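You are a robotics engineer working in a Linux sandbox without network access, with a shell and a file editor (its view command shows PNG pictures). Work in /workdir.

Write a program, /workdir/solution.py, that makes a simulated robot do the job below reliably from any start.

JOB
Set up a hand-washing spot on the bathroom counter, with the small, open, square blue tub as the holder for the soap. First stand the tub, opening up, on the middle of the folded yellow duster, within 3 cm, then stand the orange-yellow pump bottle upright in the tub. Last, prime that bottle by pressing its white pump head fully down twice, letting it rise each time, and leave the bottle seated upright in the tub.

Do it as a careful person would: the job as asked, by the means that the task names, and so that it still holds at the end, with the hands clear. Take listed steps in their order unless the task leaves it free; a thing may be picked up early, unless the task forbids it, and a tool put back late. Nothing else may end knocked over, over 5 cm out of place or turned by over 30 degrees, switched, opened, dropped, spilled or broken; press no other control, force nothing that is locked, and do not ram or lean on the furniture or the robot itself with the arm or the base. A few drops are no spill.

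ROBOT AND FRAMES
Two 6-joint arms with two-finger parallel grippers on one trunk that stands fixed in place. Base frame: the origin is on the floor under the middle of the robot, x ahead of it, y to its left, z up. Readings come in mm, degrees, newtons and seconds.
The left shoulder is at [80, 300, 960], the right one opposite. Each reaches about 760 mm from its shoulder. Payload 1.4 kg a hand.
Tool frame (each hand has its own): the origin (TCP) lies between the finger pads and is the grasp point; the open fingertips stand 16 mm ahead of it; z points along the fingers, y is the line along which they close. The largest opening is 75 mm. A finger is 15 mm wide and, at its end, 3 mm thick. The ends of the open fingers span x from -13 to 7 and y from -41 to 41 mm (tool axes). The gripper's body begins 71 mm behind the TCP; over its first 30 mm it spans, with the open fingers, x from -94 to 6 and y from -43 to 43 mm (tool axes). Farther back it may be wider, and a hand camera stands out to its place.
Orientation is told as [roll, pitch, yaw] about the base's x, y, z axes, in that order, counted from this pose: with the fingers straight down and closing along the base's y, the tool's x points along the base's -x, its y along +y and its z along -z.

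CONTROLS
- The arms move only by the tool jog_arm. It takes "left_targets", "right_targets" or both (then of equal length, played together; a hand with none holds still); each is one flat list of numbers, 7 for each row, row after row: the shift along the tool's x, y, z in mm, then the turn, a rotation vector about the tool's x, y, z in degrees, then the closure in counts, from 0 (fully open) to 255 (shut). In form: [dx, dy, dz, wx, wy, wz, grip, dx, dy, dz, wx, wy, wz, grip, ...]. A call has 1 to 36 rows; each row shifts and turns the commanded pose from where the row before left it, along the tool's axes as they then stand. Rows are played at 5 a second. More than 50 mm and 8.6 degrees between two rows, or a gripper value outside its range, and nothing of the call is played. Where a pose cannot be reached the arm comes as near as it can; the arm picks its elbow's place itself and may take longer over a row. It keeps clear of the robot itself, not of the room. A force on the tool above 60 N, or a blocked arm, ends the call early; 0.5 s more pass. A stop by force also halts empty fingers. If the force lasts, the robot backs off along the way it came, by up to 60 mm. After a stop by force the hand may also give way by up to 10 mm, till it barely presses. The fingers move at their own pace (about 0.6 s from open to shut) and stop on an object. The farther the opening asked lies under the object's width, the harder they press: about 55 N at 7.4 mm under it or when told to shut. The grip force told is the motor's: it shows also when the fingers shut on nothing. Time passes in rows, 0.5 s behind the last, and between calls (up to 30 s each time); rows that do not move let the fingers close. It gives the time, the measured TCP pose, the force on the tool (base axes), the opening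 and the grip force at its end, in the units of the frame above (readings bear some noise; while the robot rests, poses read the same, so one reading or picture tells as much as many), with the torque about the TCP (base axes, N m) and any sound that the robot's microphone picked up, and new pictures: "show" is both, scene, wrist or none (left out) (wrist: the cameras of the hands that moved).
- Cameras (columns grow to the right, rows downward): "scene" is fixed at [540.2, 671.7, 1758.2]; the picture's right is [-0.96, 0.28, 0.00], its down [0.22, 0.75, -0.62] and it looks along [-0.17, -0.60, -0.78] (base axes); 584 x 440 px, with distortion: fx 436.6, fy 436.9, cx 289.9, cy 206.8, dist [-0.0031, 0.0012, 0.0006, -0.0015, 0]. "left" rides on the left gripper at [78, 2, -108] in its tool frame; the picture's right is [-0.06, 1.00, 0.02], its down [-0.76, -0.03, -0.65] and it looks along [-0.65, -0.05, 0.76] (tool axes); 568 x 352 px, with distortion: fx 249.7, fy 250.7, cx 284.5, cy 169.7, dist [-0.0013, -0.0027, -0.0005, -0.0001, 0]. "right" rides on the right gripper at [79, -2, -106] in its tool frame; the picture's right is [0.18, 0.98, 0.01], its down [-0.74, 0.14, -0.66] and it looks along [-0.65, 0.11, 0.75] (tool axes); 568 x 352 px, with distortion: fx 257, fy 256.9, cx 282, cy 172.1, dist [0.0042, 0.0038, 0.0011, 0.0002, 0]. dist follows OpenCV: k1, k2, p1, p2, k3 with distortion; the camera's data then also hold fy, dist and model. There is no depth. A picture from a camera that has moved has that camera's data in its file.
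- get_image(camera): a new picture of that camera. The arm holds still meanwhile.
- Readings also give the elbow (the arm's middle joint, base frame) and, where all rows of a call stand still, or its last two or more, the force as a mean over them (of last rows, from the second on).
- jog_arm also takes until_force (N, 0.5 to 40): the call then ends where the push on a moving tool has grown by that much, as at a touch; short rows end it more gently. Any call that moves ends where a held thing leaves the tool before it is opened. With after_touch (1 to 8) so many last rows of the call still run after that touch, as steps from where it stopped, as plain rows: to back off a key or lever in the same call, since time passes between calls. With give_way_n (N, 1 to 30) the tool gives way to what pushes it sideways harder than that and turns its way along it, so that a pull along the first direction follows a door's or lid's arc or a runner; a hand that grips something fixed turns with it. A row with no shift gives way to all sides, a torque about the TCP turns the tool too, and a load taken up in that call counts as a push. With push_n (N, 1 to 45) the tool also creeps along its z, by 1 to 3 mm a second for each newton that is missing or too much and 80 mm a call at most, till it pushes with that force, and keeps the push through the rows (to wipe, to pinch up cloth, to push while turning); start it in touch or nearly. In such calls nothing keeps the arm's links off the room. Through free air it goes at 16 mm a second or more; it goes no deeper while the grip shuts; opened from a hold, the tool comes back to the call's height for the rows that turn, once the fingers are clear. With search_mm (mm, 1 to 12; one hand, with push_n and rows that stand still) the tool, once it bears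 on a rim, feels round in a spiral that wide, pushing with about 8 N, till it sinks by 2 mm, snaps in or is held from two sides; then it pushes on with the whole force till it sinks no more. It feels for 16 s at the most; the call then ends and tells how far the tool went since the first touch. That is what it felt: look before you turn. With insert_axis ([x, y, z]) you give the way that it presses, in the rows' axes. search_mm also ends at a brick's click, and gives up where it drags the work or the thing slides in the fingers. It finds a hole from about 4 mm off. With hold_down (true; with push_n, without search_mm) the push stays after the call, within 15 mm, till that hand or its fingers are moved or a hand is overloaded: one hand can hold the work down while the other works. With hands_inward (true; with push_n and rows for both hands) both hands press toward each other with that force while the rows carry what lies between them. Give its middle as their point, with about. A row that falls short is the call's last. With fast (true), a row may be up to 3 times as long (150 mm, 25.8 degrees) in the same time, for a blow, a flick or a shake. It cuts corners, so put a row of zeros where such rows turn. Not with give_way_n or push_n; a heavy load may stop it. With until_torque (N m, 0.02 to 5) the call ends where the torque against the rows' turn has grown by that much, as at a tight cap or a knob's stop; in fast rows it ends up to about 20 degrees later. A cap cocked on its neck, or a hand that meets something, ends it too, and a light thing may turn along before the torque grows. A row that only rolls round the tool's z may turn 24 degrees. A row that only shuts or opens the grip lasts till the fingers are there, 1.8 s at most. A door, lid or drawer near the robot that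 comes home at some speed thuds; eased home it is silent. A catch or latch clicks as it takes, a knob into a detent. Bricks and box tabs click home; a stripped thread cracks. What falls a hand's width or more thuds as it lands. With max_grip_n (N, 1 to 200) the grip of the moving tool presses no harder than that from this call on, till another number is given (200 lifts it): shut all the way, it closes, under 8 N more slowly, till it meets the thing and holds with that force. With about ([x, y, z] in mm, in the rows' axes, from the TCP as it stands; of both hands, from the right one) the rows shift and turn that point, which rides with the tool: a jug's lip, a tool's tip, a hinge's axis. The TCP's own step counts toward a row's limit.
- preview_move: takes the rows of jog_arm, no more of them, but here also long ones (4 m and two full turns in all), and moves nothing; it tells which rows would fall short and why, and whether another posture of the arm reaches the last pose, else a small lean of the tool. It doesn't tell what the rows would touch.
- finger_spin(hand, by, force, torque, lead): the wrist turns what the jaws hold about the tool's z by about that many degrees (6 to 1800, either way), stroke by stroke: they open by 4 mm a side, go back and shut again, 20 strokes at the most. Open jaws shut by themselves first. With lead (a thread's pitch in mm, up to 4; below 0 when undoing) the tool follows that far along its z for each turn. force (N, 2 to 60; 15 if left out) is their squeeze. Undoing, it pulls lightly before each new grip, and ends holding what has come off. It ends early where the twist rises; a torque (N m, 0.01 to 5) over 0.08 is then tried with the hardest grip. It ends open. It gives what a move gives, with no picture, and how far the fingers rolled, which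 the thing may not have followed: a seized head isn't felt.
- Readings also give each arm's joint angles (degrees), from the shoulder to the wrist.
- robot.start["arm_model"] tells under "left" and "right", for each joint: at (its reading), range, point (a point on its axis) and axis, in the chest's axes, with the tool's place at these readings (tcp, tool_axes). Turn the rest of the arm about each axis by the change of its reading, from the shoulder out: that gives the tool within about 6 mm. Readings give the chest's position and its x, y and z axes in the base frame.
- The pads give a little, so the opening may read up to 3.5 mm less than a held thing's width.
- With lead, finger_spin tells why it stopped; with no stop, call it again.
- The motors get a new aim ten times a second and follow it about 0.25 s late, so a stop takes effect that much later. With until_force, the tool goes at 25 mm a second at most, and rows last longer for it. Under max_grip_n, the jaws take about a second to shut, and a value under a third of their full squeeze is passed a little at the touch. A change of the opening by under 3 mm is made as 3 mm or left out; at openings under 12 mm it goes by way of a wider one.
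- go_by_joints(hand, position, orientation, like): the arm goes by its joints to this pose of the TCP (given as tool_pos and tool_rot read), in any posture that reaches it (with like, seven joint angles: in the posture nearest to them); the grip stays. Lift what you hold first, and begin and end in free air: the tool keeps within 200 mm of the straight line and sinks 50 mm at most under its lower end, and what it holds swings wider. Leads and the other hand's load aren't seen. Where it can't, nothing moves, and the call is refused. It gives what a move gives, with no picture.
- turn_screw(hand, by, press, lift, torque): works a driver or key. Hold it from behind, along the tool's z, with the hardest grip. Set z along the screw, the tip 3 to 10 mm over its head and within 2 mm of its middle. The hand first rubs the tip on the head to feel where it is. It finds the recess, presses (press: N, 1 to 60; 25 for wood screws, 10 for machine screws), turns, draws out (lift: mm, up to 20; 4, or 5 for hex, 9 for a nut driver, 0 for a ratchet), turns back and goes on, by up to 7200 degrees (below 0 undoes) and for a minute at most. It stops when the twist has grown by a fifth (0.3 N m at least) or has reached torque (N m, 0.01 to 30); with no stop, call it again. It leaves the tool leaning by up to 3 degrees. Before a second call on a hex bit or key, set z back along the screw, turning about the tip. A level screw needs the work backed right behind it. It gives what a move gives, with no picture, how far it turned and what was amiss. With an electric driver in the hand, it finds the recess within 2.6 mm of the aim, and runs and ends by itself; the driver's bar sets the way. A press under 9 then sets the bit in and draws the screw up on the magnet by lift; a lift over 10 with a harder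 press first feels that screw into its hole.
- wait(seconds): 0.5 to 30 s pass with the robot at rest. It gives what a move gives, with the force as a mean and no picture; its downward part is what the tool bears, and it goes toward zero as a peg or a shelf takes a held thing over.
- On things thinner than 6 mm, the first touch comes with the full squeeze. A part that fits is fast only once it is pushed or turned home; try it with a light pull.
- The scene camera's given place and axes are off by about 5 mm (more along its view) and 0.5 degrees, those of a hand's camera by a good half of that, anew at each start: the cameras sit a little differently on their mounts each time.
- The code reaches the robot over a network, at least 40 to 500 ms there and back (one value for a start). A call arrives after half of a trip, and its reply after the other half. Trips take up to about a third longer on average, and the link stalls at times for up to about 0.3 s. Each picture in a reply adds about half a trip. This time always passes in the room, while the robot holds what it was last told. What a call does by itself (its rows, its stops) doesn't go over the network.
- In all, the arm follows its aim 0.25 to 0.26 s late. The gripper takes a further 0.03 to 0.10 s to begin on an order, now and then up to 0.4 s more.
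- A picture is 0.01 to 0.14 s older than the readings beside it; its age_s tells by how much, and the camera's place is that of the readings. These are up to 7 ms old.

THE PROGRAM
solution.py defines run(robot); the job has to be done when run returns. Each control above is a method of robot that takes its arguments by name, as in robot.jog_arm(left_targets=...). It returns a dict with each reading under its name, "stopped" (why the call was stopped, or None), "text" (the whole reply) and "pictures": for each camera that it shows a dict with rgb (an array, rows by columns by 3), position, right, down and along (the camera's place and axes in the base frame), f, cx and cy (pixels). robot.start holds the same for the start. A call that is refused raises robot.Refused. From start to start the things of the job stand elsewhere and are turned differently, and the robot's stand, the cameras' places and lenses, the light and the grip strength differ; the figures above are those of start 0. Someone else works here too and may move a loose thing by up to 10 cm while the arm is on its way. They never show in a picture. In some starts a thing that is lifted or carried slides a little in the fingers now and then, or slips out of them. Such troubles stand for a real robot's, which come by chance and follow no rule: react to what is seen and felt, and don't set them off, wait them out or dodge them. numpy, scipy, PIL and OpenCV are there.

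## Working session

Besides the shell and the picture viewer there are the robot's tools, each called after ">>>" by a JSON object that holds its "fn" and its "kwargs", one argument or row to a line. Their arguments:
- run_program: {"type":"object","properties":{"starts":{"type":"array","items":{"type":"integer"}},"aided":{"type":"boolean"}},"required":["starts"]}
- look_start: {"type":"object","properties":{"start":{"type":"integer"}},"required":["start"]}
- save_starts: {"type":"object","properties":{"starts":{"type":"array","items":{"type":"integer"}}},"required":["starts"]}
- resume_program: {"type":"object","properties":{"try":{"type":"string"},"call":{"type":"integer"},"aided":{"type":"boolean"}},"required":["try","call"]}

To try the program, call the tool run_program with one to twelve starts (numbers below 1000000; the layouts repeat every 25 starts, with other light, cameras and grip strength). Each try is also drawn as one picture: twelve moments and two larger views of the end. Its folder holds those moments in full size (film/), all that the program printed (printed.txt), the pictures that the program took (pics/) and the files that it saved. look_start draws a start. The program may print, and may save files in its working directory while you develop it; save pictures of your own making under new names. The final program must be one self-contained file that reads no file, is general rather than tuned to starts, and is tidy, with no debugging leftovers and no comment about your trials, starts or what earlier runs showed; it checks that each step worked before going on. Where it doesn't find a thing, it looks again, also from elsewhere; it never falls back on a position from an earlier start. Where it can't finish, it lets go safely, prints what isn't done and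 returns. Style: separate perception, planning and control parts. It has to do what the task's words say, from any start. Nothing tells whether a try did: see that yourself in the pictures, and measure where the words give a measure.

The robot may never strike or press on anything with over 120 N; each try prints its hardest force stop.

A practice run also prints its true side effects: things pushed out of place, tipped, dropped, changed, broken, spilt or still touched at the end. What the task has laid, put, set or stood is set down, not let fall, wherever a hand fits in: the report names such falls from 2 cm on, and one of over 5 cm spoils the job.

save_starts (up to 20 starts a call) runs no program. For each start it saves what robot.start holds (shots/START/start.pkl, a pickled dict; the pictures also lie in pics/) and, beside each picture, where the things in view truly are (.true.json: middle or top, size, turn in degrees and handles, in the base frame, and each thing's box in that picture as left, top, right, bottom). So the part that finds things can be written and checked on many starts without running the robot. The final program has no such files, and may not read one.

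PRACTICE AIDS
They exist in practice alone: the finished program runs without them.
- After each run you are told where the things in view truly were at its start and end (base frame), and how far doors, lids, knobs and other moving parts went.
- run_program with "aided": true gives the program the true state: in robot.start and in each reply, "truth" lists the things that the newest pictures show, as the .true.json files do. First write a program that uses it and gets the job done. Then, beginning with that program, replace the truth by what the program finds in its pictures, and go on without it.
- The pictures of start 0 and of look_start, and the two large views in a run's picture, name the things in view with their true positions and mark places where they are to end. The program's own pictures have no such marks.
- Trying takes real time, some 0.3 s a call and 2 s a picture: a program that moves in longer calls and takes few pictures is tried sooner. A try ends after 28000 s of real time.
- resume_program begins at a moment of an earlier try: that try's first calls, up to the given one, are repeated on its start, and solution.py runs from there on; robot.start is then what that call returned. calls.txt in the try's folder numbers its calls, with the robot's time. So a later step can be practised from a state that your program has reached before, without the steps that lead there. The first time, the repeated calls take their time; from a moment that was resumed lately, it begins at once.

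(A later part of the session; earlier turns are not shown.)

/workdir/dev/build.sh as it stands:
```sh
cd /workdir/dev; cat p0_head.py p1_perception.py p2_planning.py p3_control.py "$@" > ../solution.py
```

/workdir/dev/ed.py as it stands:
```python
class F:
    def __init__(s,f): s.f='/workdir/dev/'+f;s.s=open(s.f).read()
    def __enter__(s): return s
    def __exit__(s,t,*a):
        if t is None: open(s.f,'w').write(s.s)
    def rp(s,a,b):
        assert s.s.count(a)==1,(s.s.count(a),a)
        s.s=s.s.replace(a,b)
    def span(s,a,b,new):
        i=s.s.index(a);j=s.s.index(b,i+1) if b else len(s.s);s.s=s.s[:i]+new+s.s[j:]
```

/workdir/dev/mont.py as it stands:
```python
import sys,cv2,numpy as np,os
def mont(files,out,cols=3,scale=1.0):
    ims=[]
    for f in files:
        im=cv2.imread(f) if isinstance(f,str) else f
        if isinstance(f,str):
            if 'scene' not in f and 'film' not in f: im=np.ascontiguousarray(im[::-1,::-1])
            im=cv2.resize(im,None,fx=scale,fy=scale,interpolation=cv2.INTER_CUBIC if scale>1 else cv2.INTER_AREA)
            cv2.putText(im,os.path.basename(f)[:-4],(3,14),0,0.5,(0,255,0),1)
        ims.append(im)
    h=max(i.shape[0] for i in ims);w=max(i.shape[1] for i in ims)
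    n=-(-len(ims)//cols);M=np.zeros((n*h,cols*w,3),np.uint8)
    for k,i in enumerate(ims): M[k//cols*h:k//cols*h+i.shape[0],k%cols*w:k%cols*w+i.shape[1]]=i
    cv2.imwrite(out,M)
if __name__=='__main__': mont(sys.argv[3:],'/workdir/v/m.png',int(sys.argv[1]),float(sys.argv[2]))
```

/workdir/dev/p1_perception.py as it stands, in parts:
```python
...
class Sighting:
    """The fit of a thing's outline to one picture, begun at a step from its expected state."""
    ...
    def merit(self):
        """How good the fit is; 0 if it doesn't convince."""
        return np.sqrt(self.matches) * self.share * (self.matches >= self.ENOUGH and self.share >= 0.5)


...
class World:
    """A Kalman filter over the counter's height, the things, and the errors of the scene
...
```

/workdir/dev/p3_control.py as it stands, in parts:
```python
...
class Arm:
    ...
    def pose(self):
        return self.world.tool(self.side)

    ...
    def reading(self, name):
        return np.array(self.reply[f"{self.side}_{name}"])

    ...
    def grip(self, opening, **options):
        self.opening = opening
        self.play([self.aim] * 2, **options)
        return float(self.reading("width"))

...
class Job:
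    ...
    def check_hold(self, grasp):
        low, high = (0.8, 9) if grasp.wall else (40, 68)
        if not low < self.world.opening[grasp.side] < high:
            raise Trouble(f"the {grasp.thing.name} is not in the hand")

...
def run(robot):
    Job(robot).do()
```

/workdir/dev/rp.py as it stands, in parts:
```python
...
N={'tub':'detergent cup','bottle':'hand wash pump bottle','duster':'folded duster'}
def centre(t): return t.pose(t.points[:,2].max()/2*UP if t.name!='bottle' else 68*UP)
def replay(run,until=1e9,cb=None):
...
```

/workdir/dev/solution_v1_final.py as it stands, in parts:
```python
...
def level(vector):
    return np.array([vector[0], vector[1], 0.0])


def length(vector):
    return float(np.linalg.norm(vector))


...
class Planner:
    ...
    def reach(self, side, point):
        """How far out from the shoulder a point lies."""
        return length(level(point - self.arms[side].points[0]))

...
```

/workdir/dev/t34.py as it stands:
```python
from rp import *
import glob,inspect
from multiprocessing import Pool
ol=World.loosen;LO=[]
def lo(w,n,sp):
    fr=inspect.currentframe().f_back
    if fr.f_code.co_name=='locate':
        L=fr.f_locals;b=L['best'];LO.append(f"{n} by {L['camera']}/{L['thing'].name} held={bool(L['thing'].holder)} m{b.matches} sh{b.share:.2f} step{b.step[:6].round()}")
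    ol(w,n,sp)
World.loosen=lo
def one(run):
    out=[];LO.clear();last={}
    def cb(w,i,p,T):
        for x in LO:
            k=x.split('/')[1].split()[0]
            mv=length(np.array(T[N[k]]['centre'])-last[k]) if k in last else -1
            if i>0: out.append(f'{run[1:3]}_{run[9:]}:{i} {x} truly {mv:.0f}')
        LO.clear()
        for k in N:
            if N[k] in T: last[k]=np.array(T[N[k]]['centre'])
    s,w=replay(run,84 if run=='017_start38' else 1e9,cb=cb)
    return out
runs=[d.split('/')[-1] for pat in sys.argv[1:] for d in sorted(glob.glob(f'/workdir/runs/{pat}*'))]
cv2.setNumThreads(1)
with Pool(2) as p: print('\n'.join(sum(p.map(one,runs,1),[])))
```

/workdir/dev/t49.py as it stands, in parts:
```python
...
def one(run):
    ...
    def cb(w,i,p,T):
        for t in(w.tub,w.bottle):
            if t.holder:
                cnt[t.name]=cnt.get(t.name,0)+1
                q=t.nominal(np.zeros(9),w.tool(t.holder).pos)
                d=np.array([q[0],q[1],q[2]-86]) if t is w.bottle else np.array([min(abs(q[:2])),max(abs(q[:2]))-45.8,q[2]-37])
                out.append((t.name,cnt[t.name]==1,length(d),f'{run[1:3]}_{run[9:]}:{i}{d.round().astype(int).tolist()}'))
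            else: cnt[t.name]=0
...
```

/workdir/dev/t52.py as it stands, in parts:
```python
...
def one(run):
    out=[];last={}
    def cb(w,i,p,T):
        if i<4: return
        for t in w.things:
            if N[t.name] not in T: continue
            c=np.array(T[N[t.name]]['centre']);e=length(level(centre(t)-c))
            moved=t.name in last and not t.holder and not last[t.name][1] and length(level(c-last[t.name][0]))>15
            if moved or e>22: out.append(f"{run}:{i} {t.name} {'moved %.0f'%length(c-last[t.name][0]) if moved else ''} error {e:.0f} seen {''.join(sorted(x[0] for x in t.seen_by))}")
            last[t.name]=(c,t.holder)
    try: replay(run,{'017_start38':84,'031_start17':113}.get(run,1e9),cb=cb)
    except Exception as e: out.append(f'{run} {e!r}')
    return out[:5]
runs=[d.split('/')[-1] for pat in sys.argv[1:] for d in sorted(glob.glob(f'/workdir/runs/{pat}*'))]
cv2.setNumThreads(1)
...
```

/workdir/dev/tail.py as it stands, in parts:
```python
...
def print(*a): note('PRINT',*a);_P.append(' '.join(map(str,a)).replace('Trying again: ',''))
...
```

View /workdir/v/m.png

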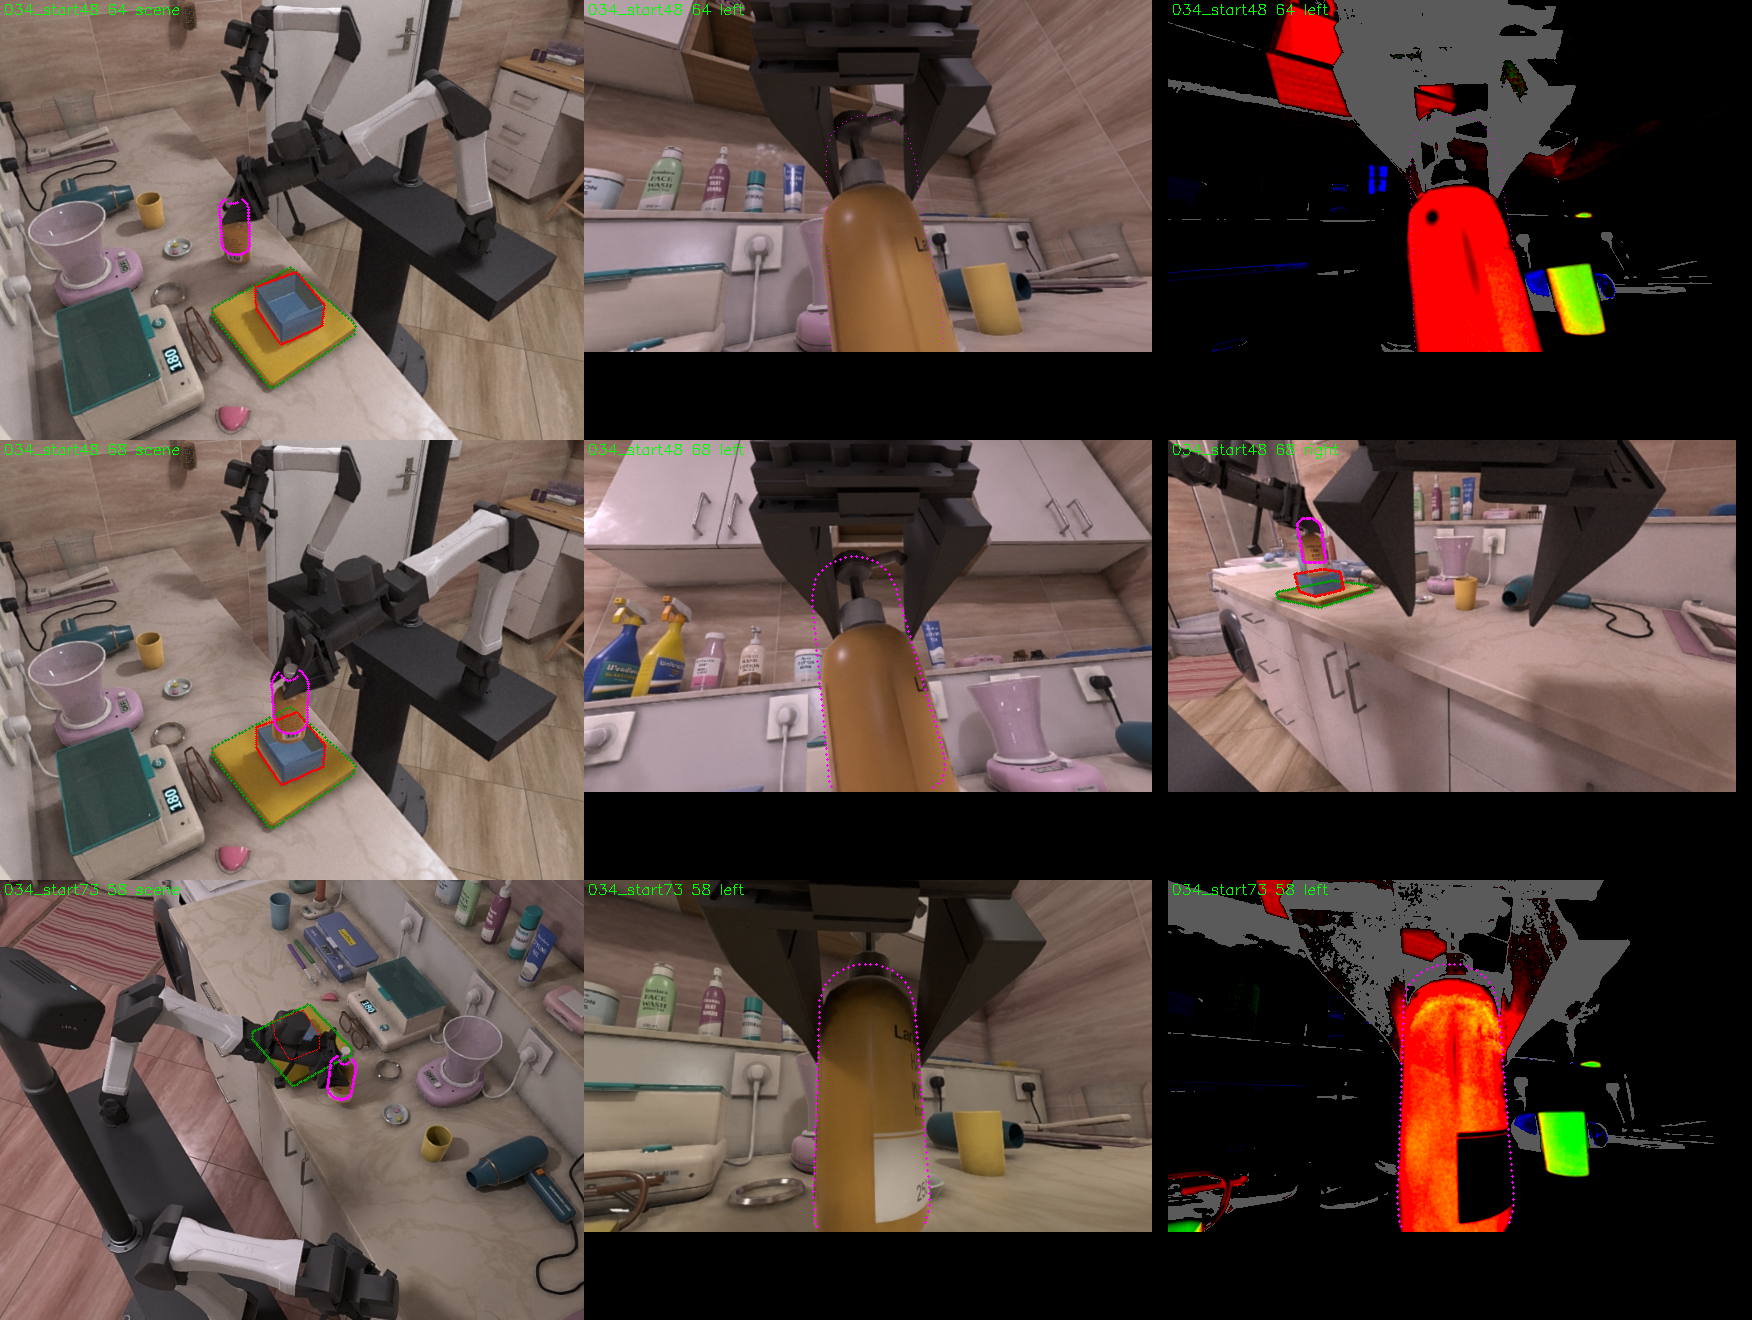

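```bash
cd /workdir/dev && export OMP_NUM_THREADS=1 OPENBLAS_NUM_THREADS=1 && cp p1_perception.py p1_v5.py && cat > t53.py <<'EOF'
# while something is held: change of the opening, whether the holder's camera sees it, height error
from rp import *
import glob
from multiprocessing import Pool
def one(run):
    out=[];w0={}
    oh=World.hold
    def hold(w,t,side):
        if not t.holder: w0[t.name]=w.opening[side];w0['first']=1
        oh(w,t,side)
    World.hold=hold
    def cb(w,i,p,T):
        for t in w.things:
            if t.holder:
                e=centre(t)-T[N[t.name]]['centre']-(centre(w.duster)-T[N['duster']]['centre'])
                out.append((t.name,f'{run[1:3]}_{run[9:]}:{i}',w0[t.name],w.opening[t.holder],t.holder in t.seen_by,w0.pop('first',0),abs(e[2]),length(e[:2])))
    try: replay(run,{'017_start38':84,'031_start17':113}.get(run,1e9),cb=cb)
    finally: World.hold=oh
    return out
runs=[d.split('/')[-1] for pat in sys.argv[1:] for d in sorted(glob.glob(f'/workdir/runs/{pat}*'))]
cv2.setNumThreads(1)
with Pool(2) as p: R=sum(p.map(one,runs,1),[])
for n in('tub','bottle'):
    A=[r for r in R if r[0]==n];print(n,len(A),'width at grip',np.percentile([r[2] for r in A],(0,5,50,95,100)),'later',np.percentile([r[3] for r in A],(0,5,50,95,100)))
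    print('  shrink',[(r[1],round(r[2]-r[3],1)) for r in sorted(A,key=lambda r:r[3]-r[2])[:8]])
    print('  unseen',[r[1]+'*'*r[5] for r in A if not r[4]])
    for k,t in((6,'z'),(7,'xy')): print(f'  {t} err mean %.2f'%np.mean([r[k] for r in A]),[(r[1],round(r[k])) for r in sorted(A,key=lambda r:-r[k])[:7]])
EOF
timeout 570 python t53.py 018 020 023 026 034
```

```text
tub 225 width at grip [2.  2.1 2.2 2.3 2.4] later [1.8 2.1 2.2 2.3 5.3]
  shrink [('26_114:58', 0.5), ('26_114:62', 0.5), ('23_80:23', 0.3), ('23_80:27', 0.3), ('23_80:32', 0.3), ('34_71:22', 0.2), ('34_71:26', 0.2), ('34_71:30', 0.2)]
  unseen ['26_111:75']
  z err mean 1.41 [('18_55:31', 4), ('18_55:26', 4), ('34_99:76', 4), ('20_77:27', 4), ('18_62:78', 4), ('34_99:71', 3), ('18_62:86', 3)]
  xy err mean 3.28 [('20_75:34', 12), ('34_71:22', 11), ('34_42:22', 10), ('34_71:26', 9), ('18_61:27', 9), ('34_71:30', 9), ('34_99:67', 9)]
bottle 121 width at grip [48.6 48.9 57.6 58.8 59.2] later [42.6 48.6 57.6 58.8 59.2]
  shrink [('34_48:64', 10.0), ('34_48:68', 10.0), ('34_48:73', 10.0), ('34_48:78', 10.0), ('34_45:95', 1.4), ('34_45:102', 1.4), ('34_47:64', 1.0), ('34_73:62', 1.0)]
  unseen ['34_48:64*']
  z err mean 1.84 [('34_48:64', 41), ('34_48:68', 39), ('34_73:58', 10), ('18_57:66', 4), ('23_83:58', 4), ('34_91:81', 4), ('26_107:62', 3)]
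  xy err mean 3.08 [('34_48:68', 13), ('18_58:63', 7), ('20_75:118', 7), ('34_73:58', 7), ('34_48:73', 7), ('34_73:66', 7), ('23_80:123', 7)]
```

```bash
cd /workdir/dev && export OMP_NUM_THREADS=1 OPENBLAS_NUM_THREADS=1 && python - <<'EOF'
from ed import F
with F('p1_perception.py') as f:
    f.rp('''            return [10, 10, 10, 10, 10, 0.1 * thing.yaw_spread]''','''            return [10, 10, 20, 10, 10, 0.1 * thing.yaw_spread]''')
    f.rp('''        """Steps that would put the thing on a patch of its colour, somewhere within reach."""
        middle''','''        """Steps that would put the thing on a patch of its colour, somewhere within reach, and
        steps by which a held thing may have slid down in the fingers."""
        if thing.holder:
            yield from np.outer((-12, -28, -44), np.eye(9)[2])
        middle''')
    f.rp('''                if thing.found and length(found.step[:3]) < 25:
''','''                shift = level(found.step) if thing.holder else found.step[:3]
                if thing.found and length(shift) < 25:
''')
with F('p3_control.py') as f:
    f.rp('''        arm.grip(0)
        self.check_hold(grasp)
        lift''','''        width = arm.grip(0)
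        self.check_hold(grasp)
        lift''')
    f.rp('''        if length(grasp.pose().pos - arm.pose.pos) > 16:
''','''        if length(grasp.pose().pos - arm.pose.pos) > 16 or arm.reading("width") < width - 4:
''')
EOF
timeout 570 python t53.py 018 020 023 026 034; python rp.py 034_start48:64sl,68sl 034_start73:58sl
```

```text
tub 225 width at grip [2.  2.1 2.2 2.3 2.4] later [1.8 2.1 2.2 2.3 5.3]
  shrink [('26_114:58', 0.5), ('26_114:62', 0.5), ('23_80:23', 0.3), ('23_80:27', 0.3), ('23_80:32', 0.3), ('34_71:22', 0.2), ('34_71:26', 0.2), ('34_71:30', 0.2)]
  unseen ['26_111:75']
  z err mean 1.44 [('26_104:32', 8), ('18_55:31', 4), ('18_55:26', 4), ('34_99:76', 4), ('20_77:27', 4), ('18_62:78', 4), ('34_99:71', 3)]
  xy err mean 3.30 [('20_75:34', 13), ('34_71:22', 11), ('34_42:22', 11), ('34_73:20', 10), ('34_71:26', 9), ('18_61:27', 9), ('34_71:30', 9)]
bottle 121 width at grip [48.6 48.9 57.6 58.8 59.2] later [42.6 48.6 57.6 58.8 59.2]
  shrink [('34_48:64', 10.0), ('34_48:68', 10.0), ('34_48:73', 10.0), ('34_48:78', 10.0), ('34_45:95', 1.4), ('34_45:102', 1.4), ('34_47:64', 1.0), ('34_73:62', 1.0)]
  unseen ['18_56:62*', '34_73:58*']
  z err mean 1.72 [('18_56:62', 51), ('34_73:58', 18), ('18_57:66', 4), ('34_91:81', 4), ('23_83:58', 4), ('23_88:63', 3), ('34_48:73', 3)]
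  xy err mean 3.47 [('18_56:62', 65), ('34_73:66', 11), ('34_73:62', 10), ('18_58:63', 7), ('20_75:118', 7), ('20_77:123', 7), ('23_80:123', 7)]
034_start48 64 z882 | d s   l0 e[-6  2  3] | t s   l2 e[-4  3  3] | b ls  l7 e[-5  7  2]
034_start48 68 z882 | d rs  l0 e[-6  1  4] | t rs  l2 e[-5 -1  4] | b lrs l7 e[-5  2  1]
034_start73 58 z875 | d s   l0 e[-7 -4 -5] | t     l1 e[-6 -3 -3] | b s   l12 e[-10  -3  13]
```

```bash
cd /workdir/dev && export OMP_NUM_THREADS=1 OPENBLAS_NUM_THREADS=1 && python - <<'EOF'
from ed import F
with F('p1_perception.py') as f:
    f.rp('''        unless that has just been checked against another thing."""''','''        unless that has just been checked against another thing. Whether a held thing has slid is
        left to the camera of the hand that holds it."""''')
    f.rp('''        settled = confirmed and any(camera in rival.seen_by for rival in self.things if not rival.holder)
''','''        checked = any(camera in rival.seen_by for rival in self.things if not rival.holder)
        settled = (confirmed and checked) or thing.holder not in (None, camera)
''')
EOF
timeout 570 python t53.py 017 018 020 023 026 028 034
```

```text
tub 294 width at grip [2.  2.1 2.2 2.3 2.4] later [1.8 2.1 2.2 2.3 5.3]
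  shrink [('26_114:58', 0.5), ('26_114:62', 0.5), ('17_32:21', 0.3), ('17_32:25', 0.3), ('17_32:29', 0.3), ('23_80:23', 0.3), ('23_80:27', 0.3), ('23_80:32', 0.3)]
  unseen ['26_111:75']
  z err mean 1.45 [('26_104:32', 8), ('28_139:89', 6), ('17_33:35', 6), ('28_139:83', 5), ('17_33:29', 5), ('18_55:31', 4), ('18_55:26', 4)]
  xy err mean 3.38 [('20_75:34', 13), ('17_33:25', 11), ('34_71:22', 11), ('34_42:22', 11), ('17_37:30', 10), ('17_61:21', 9), ('17_34:20', 9)]
bottle 158 width at grip [47.8 48.7 57.6 58.8 59.2] later [42.6 48.4 57.6 58.8 59.2]
  shrink [('34_48:64', 10.0), ('34_48:68', 10.0), ('34_48:73', 10.0), ('34_48:78', 10.0), ('34_45:95', 1.4), ('34_45:102', 1.4), ('34_47:64', 1.0), ('34_73:62', 1.0)]
  unseen []
  z err mean 1.22 [('17_33:72', 4), ('18_57:66', 4), ('23_83:58', 4), ('34_91:81', 4), ('28_139:117', 3), ('23_88:63', 3), ('26_107:62', 3)]
  xy err mean 2.81 [('18_58:63', 7), ('20_75:118', 7), ('20_77:123', 7), ('34_73:66', 7), ('23_80:123', 7), ('34_73:58', 6), ('34_73:62', 6)]
```

```bash
cd /workdir/dev && export OMP_NUM_THREADS=1 OPENBLAS_NUM_THREADS=1 && python t25.py 023 026 034; python t34.py 017 018 020 023 026 034 | grep -v "tub held=False"
```

```text
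t-d        mean 2.05 8@26_112:161 7@26_107:39 6@34_44:184 6@26_108:150 6@26_114:111 6@23_85:169
heldt      mean 2.52 8@26_104:32 6@23_84:65 5@34_44:69 5@34_44:64 4@34_42:70 4@34_47:31
heldtlean  mean 0.64 9@26_104:32 2@26_104:28 1@23_81:27 1@23_89:114 1@26_113:25 1@26_112:33
b-t        mean 1.95 8@34_73:66 7@26_112:161 7@34_73:62 6@26_105:71 6@26_108:150 5@23_85:169
blean      mean 0.48 2@23_88:63 2@34_45:95 2@23_100:95 1@34_45:102 1@34_91:85 1@34_48:68
abs        mean 6.25 25@34_73:5 23@34_45:67 22@34_73:5 21@26_112:8 20@34_73:5 18@23_80:139
unseen     mean 0.03 1@34_73:58 1@34_71:98 1@34_71:93 1@34_45:91 1@34_42:91 1@34_42:87
hand       mean 9.09 34@26_112:8 27@26_105:13 27@23_100:79 26@26_105:17 26@26_105:23 25@23_100:58
nseen      mean 2.18 3@34_99:91 3@34_99:91 3@34_99:87 3@34_99:76 3@34_99:76 3@34_99:71
{'b': 3, 'l': 1, 'r': 2, 't': 12}
17_38:71 bottle by right/bottle held=True m42 sh0.59 step[  5. -13.   0.   5.   3.  -0.] truly 33
17_50:83 left by left/duster held=False m63 sh0.81 step[ -6.  33. -23.   6.   2.  -1.] truly 0
17_50:125 left by left/duster held=False m66 sh0.84 step[ -9.  28. -24.   5.   3.  -1.] truly 0
17_50:129 left by left/duster held=False m53 sh0.91 step[ 14. -22.  14.  -4.  -3.   1.] truly 0
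23_100:115 left by left/duster held=False m64 sh0.88 step[-10.  25. -26.   5.   2.  -1.] truly 0
23_84:65 tub by left/tub held=True m95 sh0.83 step[-1. -1. -8. -0. -2. -0.] truly 408
26_104:32 tub by right/tub held=True m75 sh0.84 step[-1.  4.  8.  5. -9. -0.] truly 12
26_114:58 tub by left/tub held=True m85 sh0.94 step[  2.  -2. -29.  -1.  -1.  -1.] truly 4
34_45:32 right by right/bottle held=False m79 sh0.98 step[-6.  9. -4.  1.  1.  1.] truly 0
34_45:70 bottle by scene/bottle held=False m71 sh0.81 step[-12. -22.   0.   0.   0.  -0.] truly 0
34_48:64 bottle by left/bottle held=True m54 sh0.96 step[-10.  -3. -42.  -3.   8.  -0.] truly 5
```

```bash
cd /workdir/dev && export OMP_NUM_THREADS=1 OPENBLAS_NUM_THREADS=1 && cat > t54.py <<'EOF'
from rp import *
run,at,name=sys.argv[1],int(sys.argv[2]),sys.argv[3]
S=[];oi=Sighting.__init__
def ini(s,view,thing,hidden,prior,step,reaches):
    oi(s,view,thing,hidden,prior,step,reaches)
    if thing.name==name: S.append(f'{view.rgb.shape[0]} from {step[:3]} -> {s.step[:6]} m{s.matches} sh{s.share:.2f} merit{s.merit():.2f}')
Sighting.__init__=ini
def cb(w,i,p,T):
    if i==at: print('\n'.join(S))
    S.clear()
replay(run,at,cb)
EOF
python t54.py 026_start104 32 tub; python rp.py 026_start104:28r,32rR
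```

```text
440 from [0. 0. 0.] -> [-0.3 -0.4 -0.2  0.1 -0.   0.1] m44 sh0.98 merit6.49
440 from [0. 0. 0.] -> [-0.3 -0.4 -0.2  0.1 -0.   0.1] m44 sh0.98 merit6.49
352 from [0. 0. 0.] -> [-0.2  0.6 -0.1  0.5  0.2  0.2] m47 sh1.00 merit6.86
352 from [0. 0. 0.] -> [-0.2  0.6 -0.1  0.5  0.2  0.2] m46 sh0.98 merit6.64
352 from [0. 0. 0.] -> [ 0.2  0.1  0.3 -0.5 -0.1 -0.6] m71 sh0.72 merit6.10
352 from [0. 0. 0.] -> [ 0.3  0.   0.3 -0.5 -0.1 -0.5] m71 sh0.73 merit6.17
352 from [ -0.  -0. -12.] -> [-1.4  3.9  7.8  5.5 -8.7 -0.4] m75 sh0.84 merit7.30
352 from [ -0.  -0. -28.] -> [ -5.9   8.8 -32.8  -0.7   3.6   1.1] m16 sh0.24 merit0.00
352 from [ -0.  -0. -44.] -> [ -8.3   6.7 -31.6   3.3  -1.    0.8] m13 sh0.19 merit0.00
352 from [ 0.7 -0.6 -6.1] -> [-0.9  4.5  7.4  5.7 -8.5 -0. ] m74 sh0.82 merit7.07
026_start104 28 z874 | d lrs l0 e[ 5  2 -7] | t lrs l2 e[ 3  2 -6] | b ls  l0 e[ 6  0 -7]
026_start104 32 z874 | d lrs l0 e[ 4  1 -7] | t lrs l10 e[-4  3  2] | b ls  l0 e[ 5  0 -7]
```

View /workdir/v/m.png

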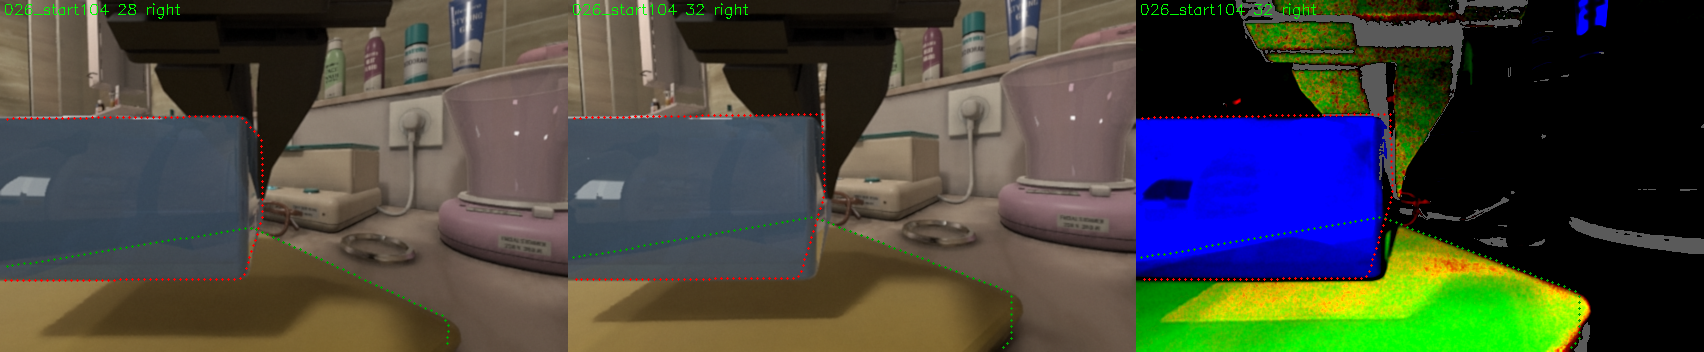

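```bash
cd /workdir/dev && export OMP_NUM_THREADS=1 OPENBLAS_NUM_THREADS=1 && python - <<'EOF'
from ed import F
with F('p1_perception.py') as f:
    f.rp('''        fits = [(1.15 * found.merit(), found) for found in expected]
''','''        head_start = 1.3 if thing.holder else 1.15
        fits = [(head_start * found.merit(), found) for found in expected]
''')
EOF
timeout 570 python t53.py 017 018 020 023 026 028 034 | grep -v shrink; for a in "023_start84 65 tub" "026_start114 58 tub" "034_start48 64 bottle"; do echo $a; python t54.py $a | grep ^352 | sort -t t -k3 | cut -c1-110 | head -7; done
```

```text
tub 294 width at grip [2.  2.1 2.2 2.3 2.4] later [1.8 2.1 2.2 2.3 5.3]
  unseen ['26_111:75']
  z err mean 1.43 [('28_139:89', 6), ('17_33:35', 6), ('28_139:83', 5), ('17_33:29', 5), ('18_55:31', 4), ('18_55:26', 4), ('34_99:76', 4)]
  xy err mean 3.36 [('20_75:34', 13), ('17_33:25', 11), ('34_71:22', 11), ('34_42:22', 11), ('17_37:30', 10), ('17_61:21', 9), ('17_34:20', 9)]
bottle 158 width at grip [47.8 48.7 57.6 58.8 59.2] later [42.6 48.4 57.6 58.8 59.2]
  unseen []
  z err mean 1.20 [('17_33:72', 4), ('18_57:66', 4), ('23_83:58', 4), ('34_91:81', 4), ('26_107:62', 3), ('34_48:73', 3), ('34_73:58', 3)]
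  xy err mean 2.82 [('18_58:63', 7), ('20_75:118', 7), ('20_77:123', 7), ('34_73:66', 7), ('23_80:123', 7), ('34_73:58', 6), ('34_73:62', 6)]
023_start84 65 tub
352 from [0. 0. 0.] -> [ 0.5  0.1  0.1 -0.  -1.8 -0.1] m25 sh0.22 merit0.00
352 from [0. 0. 0.] -> [ 2.8 -0.6 -0.5  0.5 -0.2  0.4] m51 sh0.61 merit4.39
352 from [0. 0. 0.] -> [ 2.8 -0.6 -0.5  0.5 -0.2  0.4] m52 sh0.63 merit4.52
352 from [0. 0. 0.] -> [-1.4 -1.1 -8.2 -0.4 -1.5 -0.2] m95 sh0.83 merit8.05
026_start114 58 tub
352 from [  1.8  10.4 -33.1] -> [  2.2  -2.3 -28.7  -0.9  -0.8  -0.9] m83 sh0.92 merit8.40
352 from [ -0.  -0. -12.] -> [  2.2  -2.3 -28.7  -0.9  -0.8  -0.9] m83 sh0.92 merit8.40
352 from [ -0.  -0. -28.] -> [  2.2  -2.3 -28.7  -0.9  -0.8  -0.9] m83 sh0.92 merit8.40
352 from [ -0.  -0. -44.] -> [  2.3  -2.4 -28.7  -0.9  -0.8  -0.9] m85 sh0.94 merit8.71
352 from [0. 0. 0.] -> [ 1.1 -0.6 -0.2 -0.4  0.6 -0.5] m26 sh0.27 merit0.00
352 from [0. 0. 0.] -> [ 1.3 -0.7 -0.  -0.3  0.9 -0.3] m28 sh0.29 merit0.00
034_start48 64 bottle
352 from [ -0.  -0. -12.] -> [-7.8  1.2 -5.8 -0.6  9.5 -0. ] m37 sh0.63 merit3.81
352 from [ -0.  -0. -28.] -> [-7.8  1.1 -6.1 -0.7  9.4 -0. ] m37 sh0.65 merit3.95
352 from [ -0.  -0. -44.] -> [-10.1  -2.6 -42.2  -2.6   7.8  -0. ] m54 sh0.96 merit7.09
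352 from [ -0.1  -1.3 -12.6] -> [-7.7  1.3 -4.3 -0.6  9.3 -0. ] m39 sh0.66 merit4.13
352 from [ -0.6   0.8 -47.2] -> [ -9.9  -2.9 -42.3  -2.8   7.6  -0. ] m53 sh0.96 merit7.02
352 from [0. 0. 0.] -> [-0.3 -0.2  0.2 -2.1  1.2 -0. ] m26 sh0.52 merit2.65
352 from [0. 0. 0.] -> [-0.8 -0.4 -0.3 -1.9  1.1 -0. ] m19 sh0.36 merit0.00
```

```bash
cd /workdir/dev && sh build.sh tail.py && echo built
```

```text
built
```

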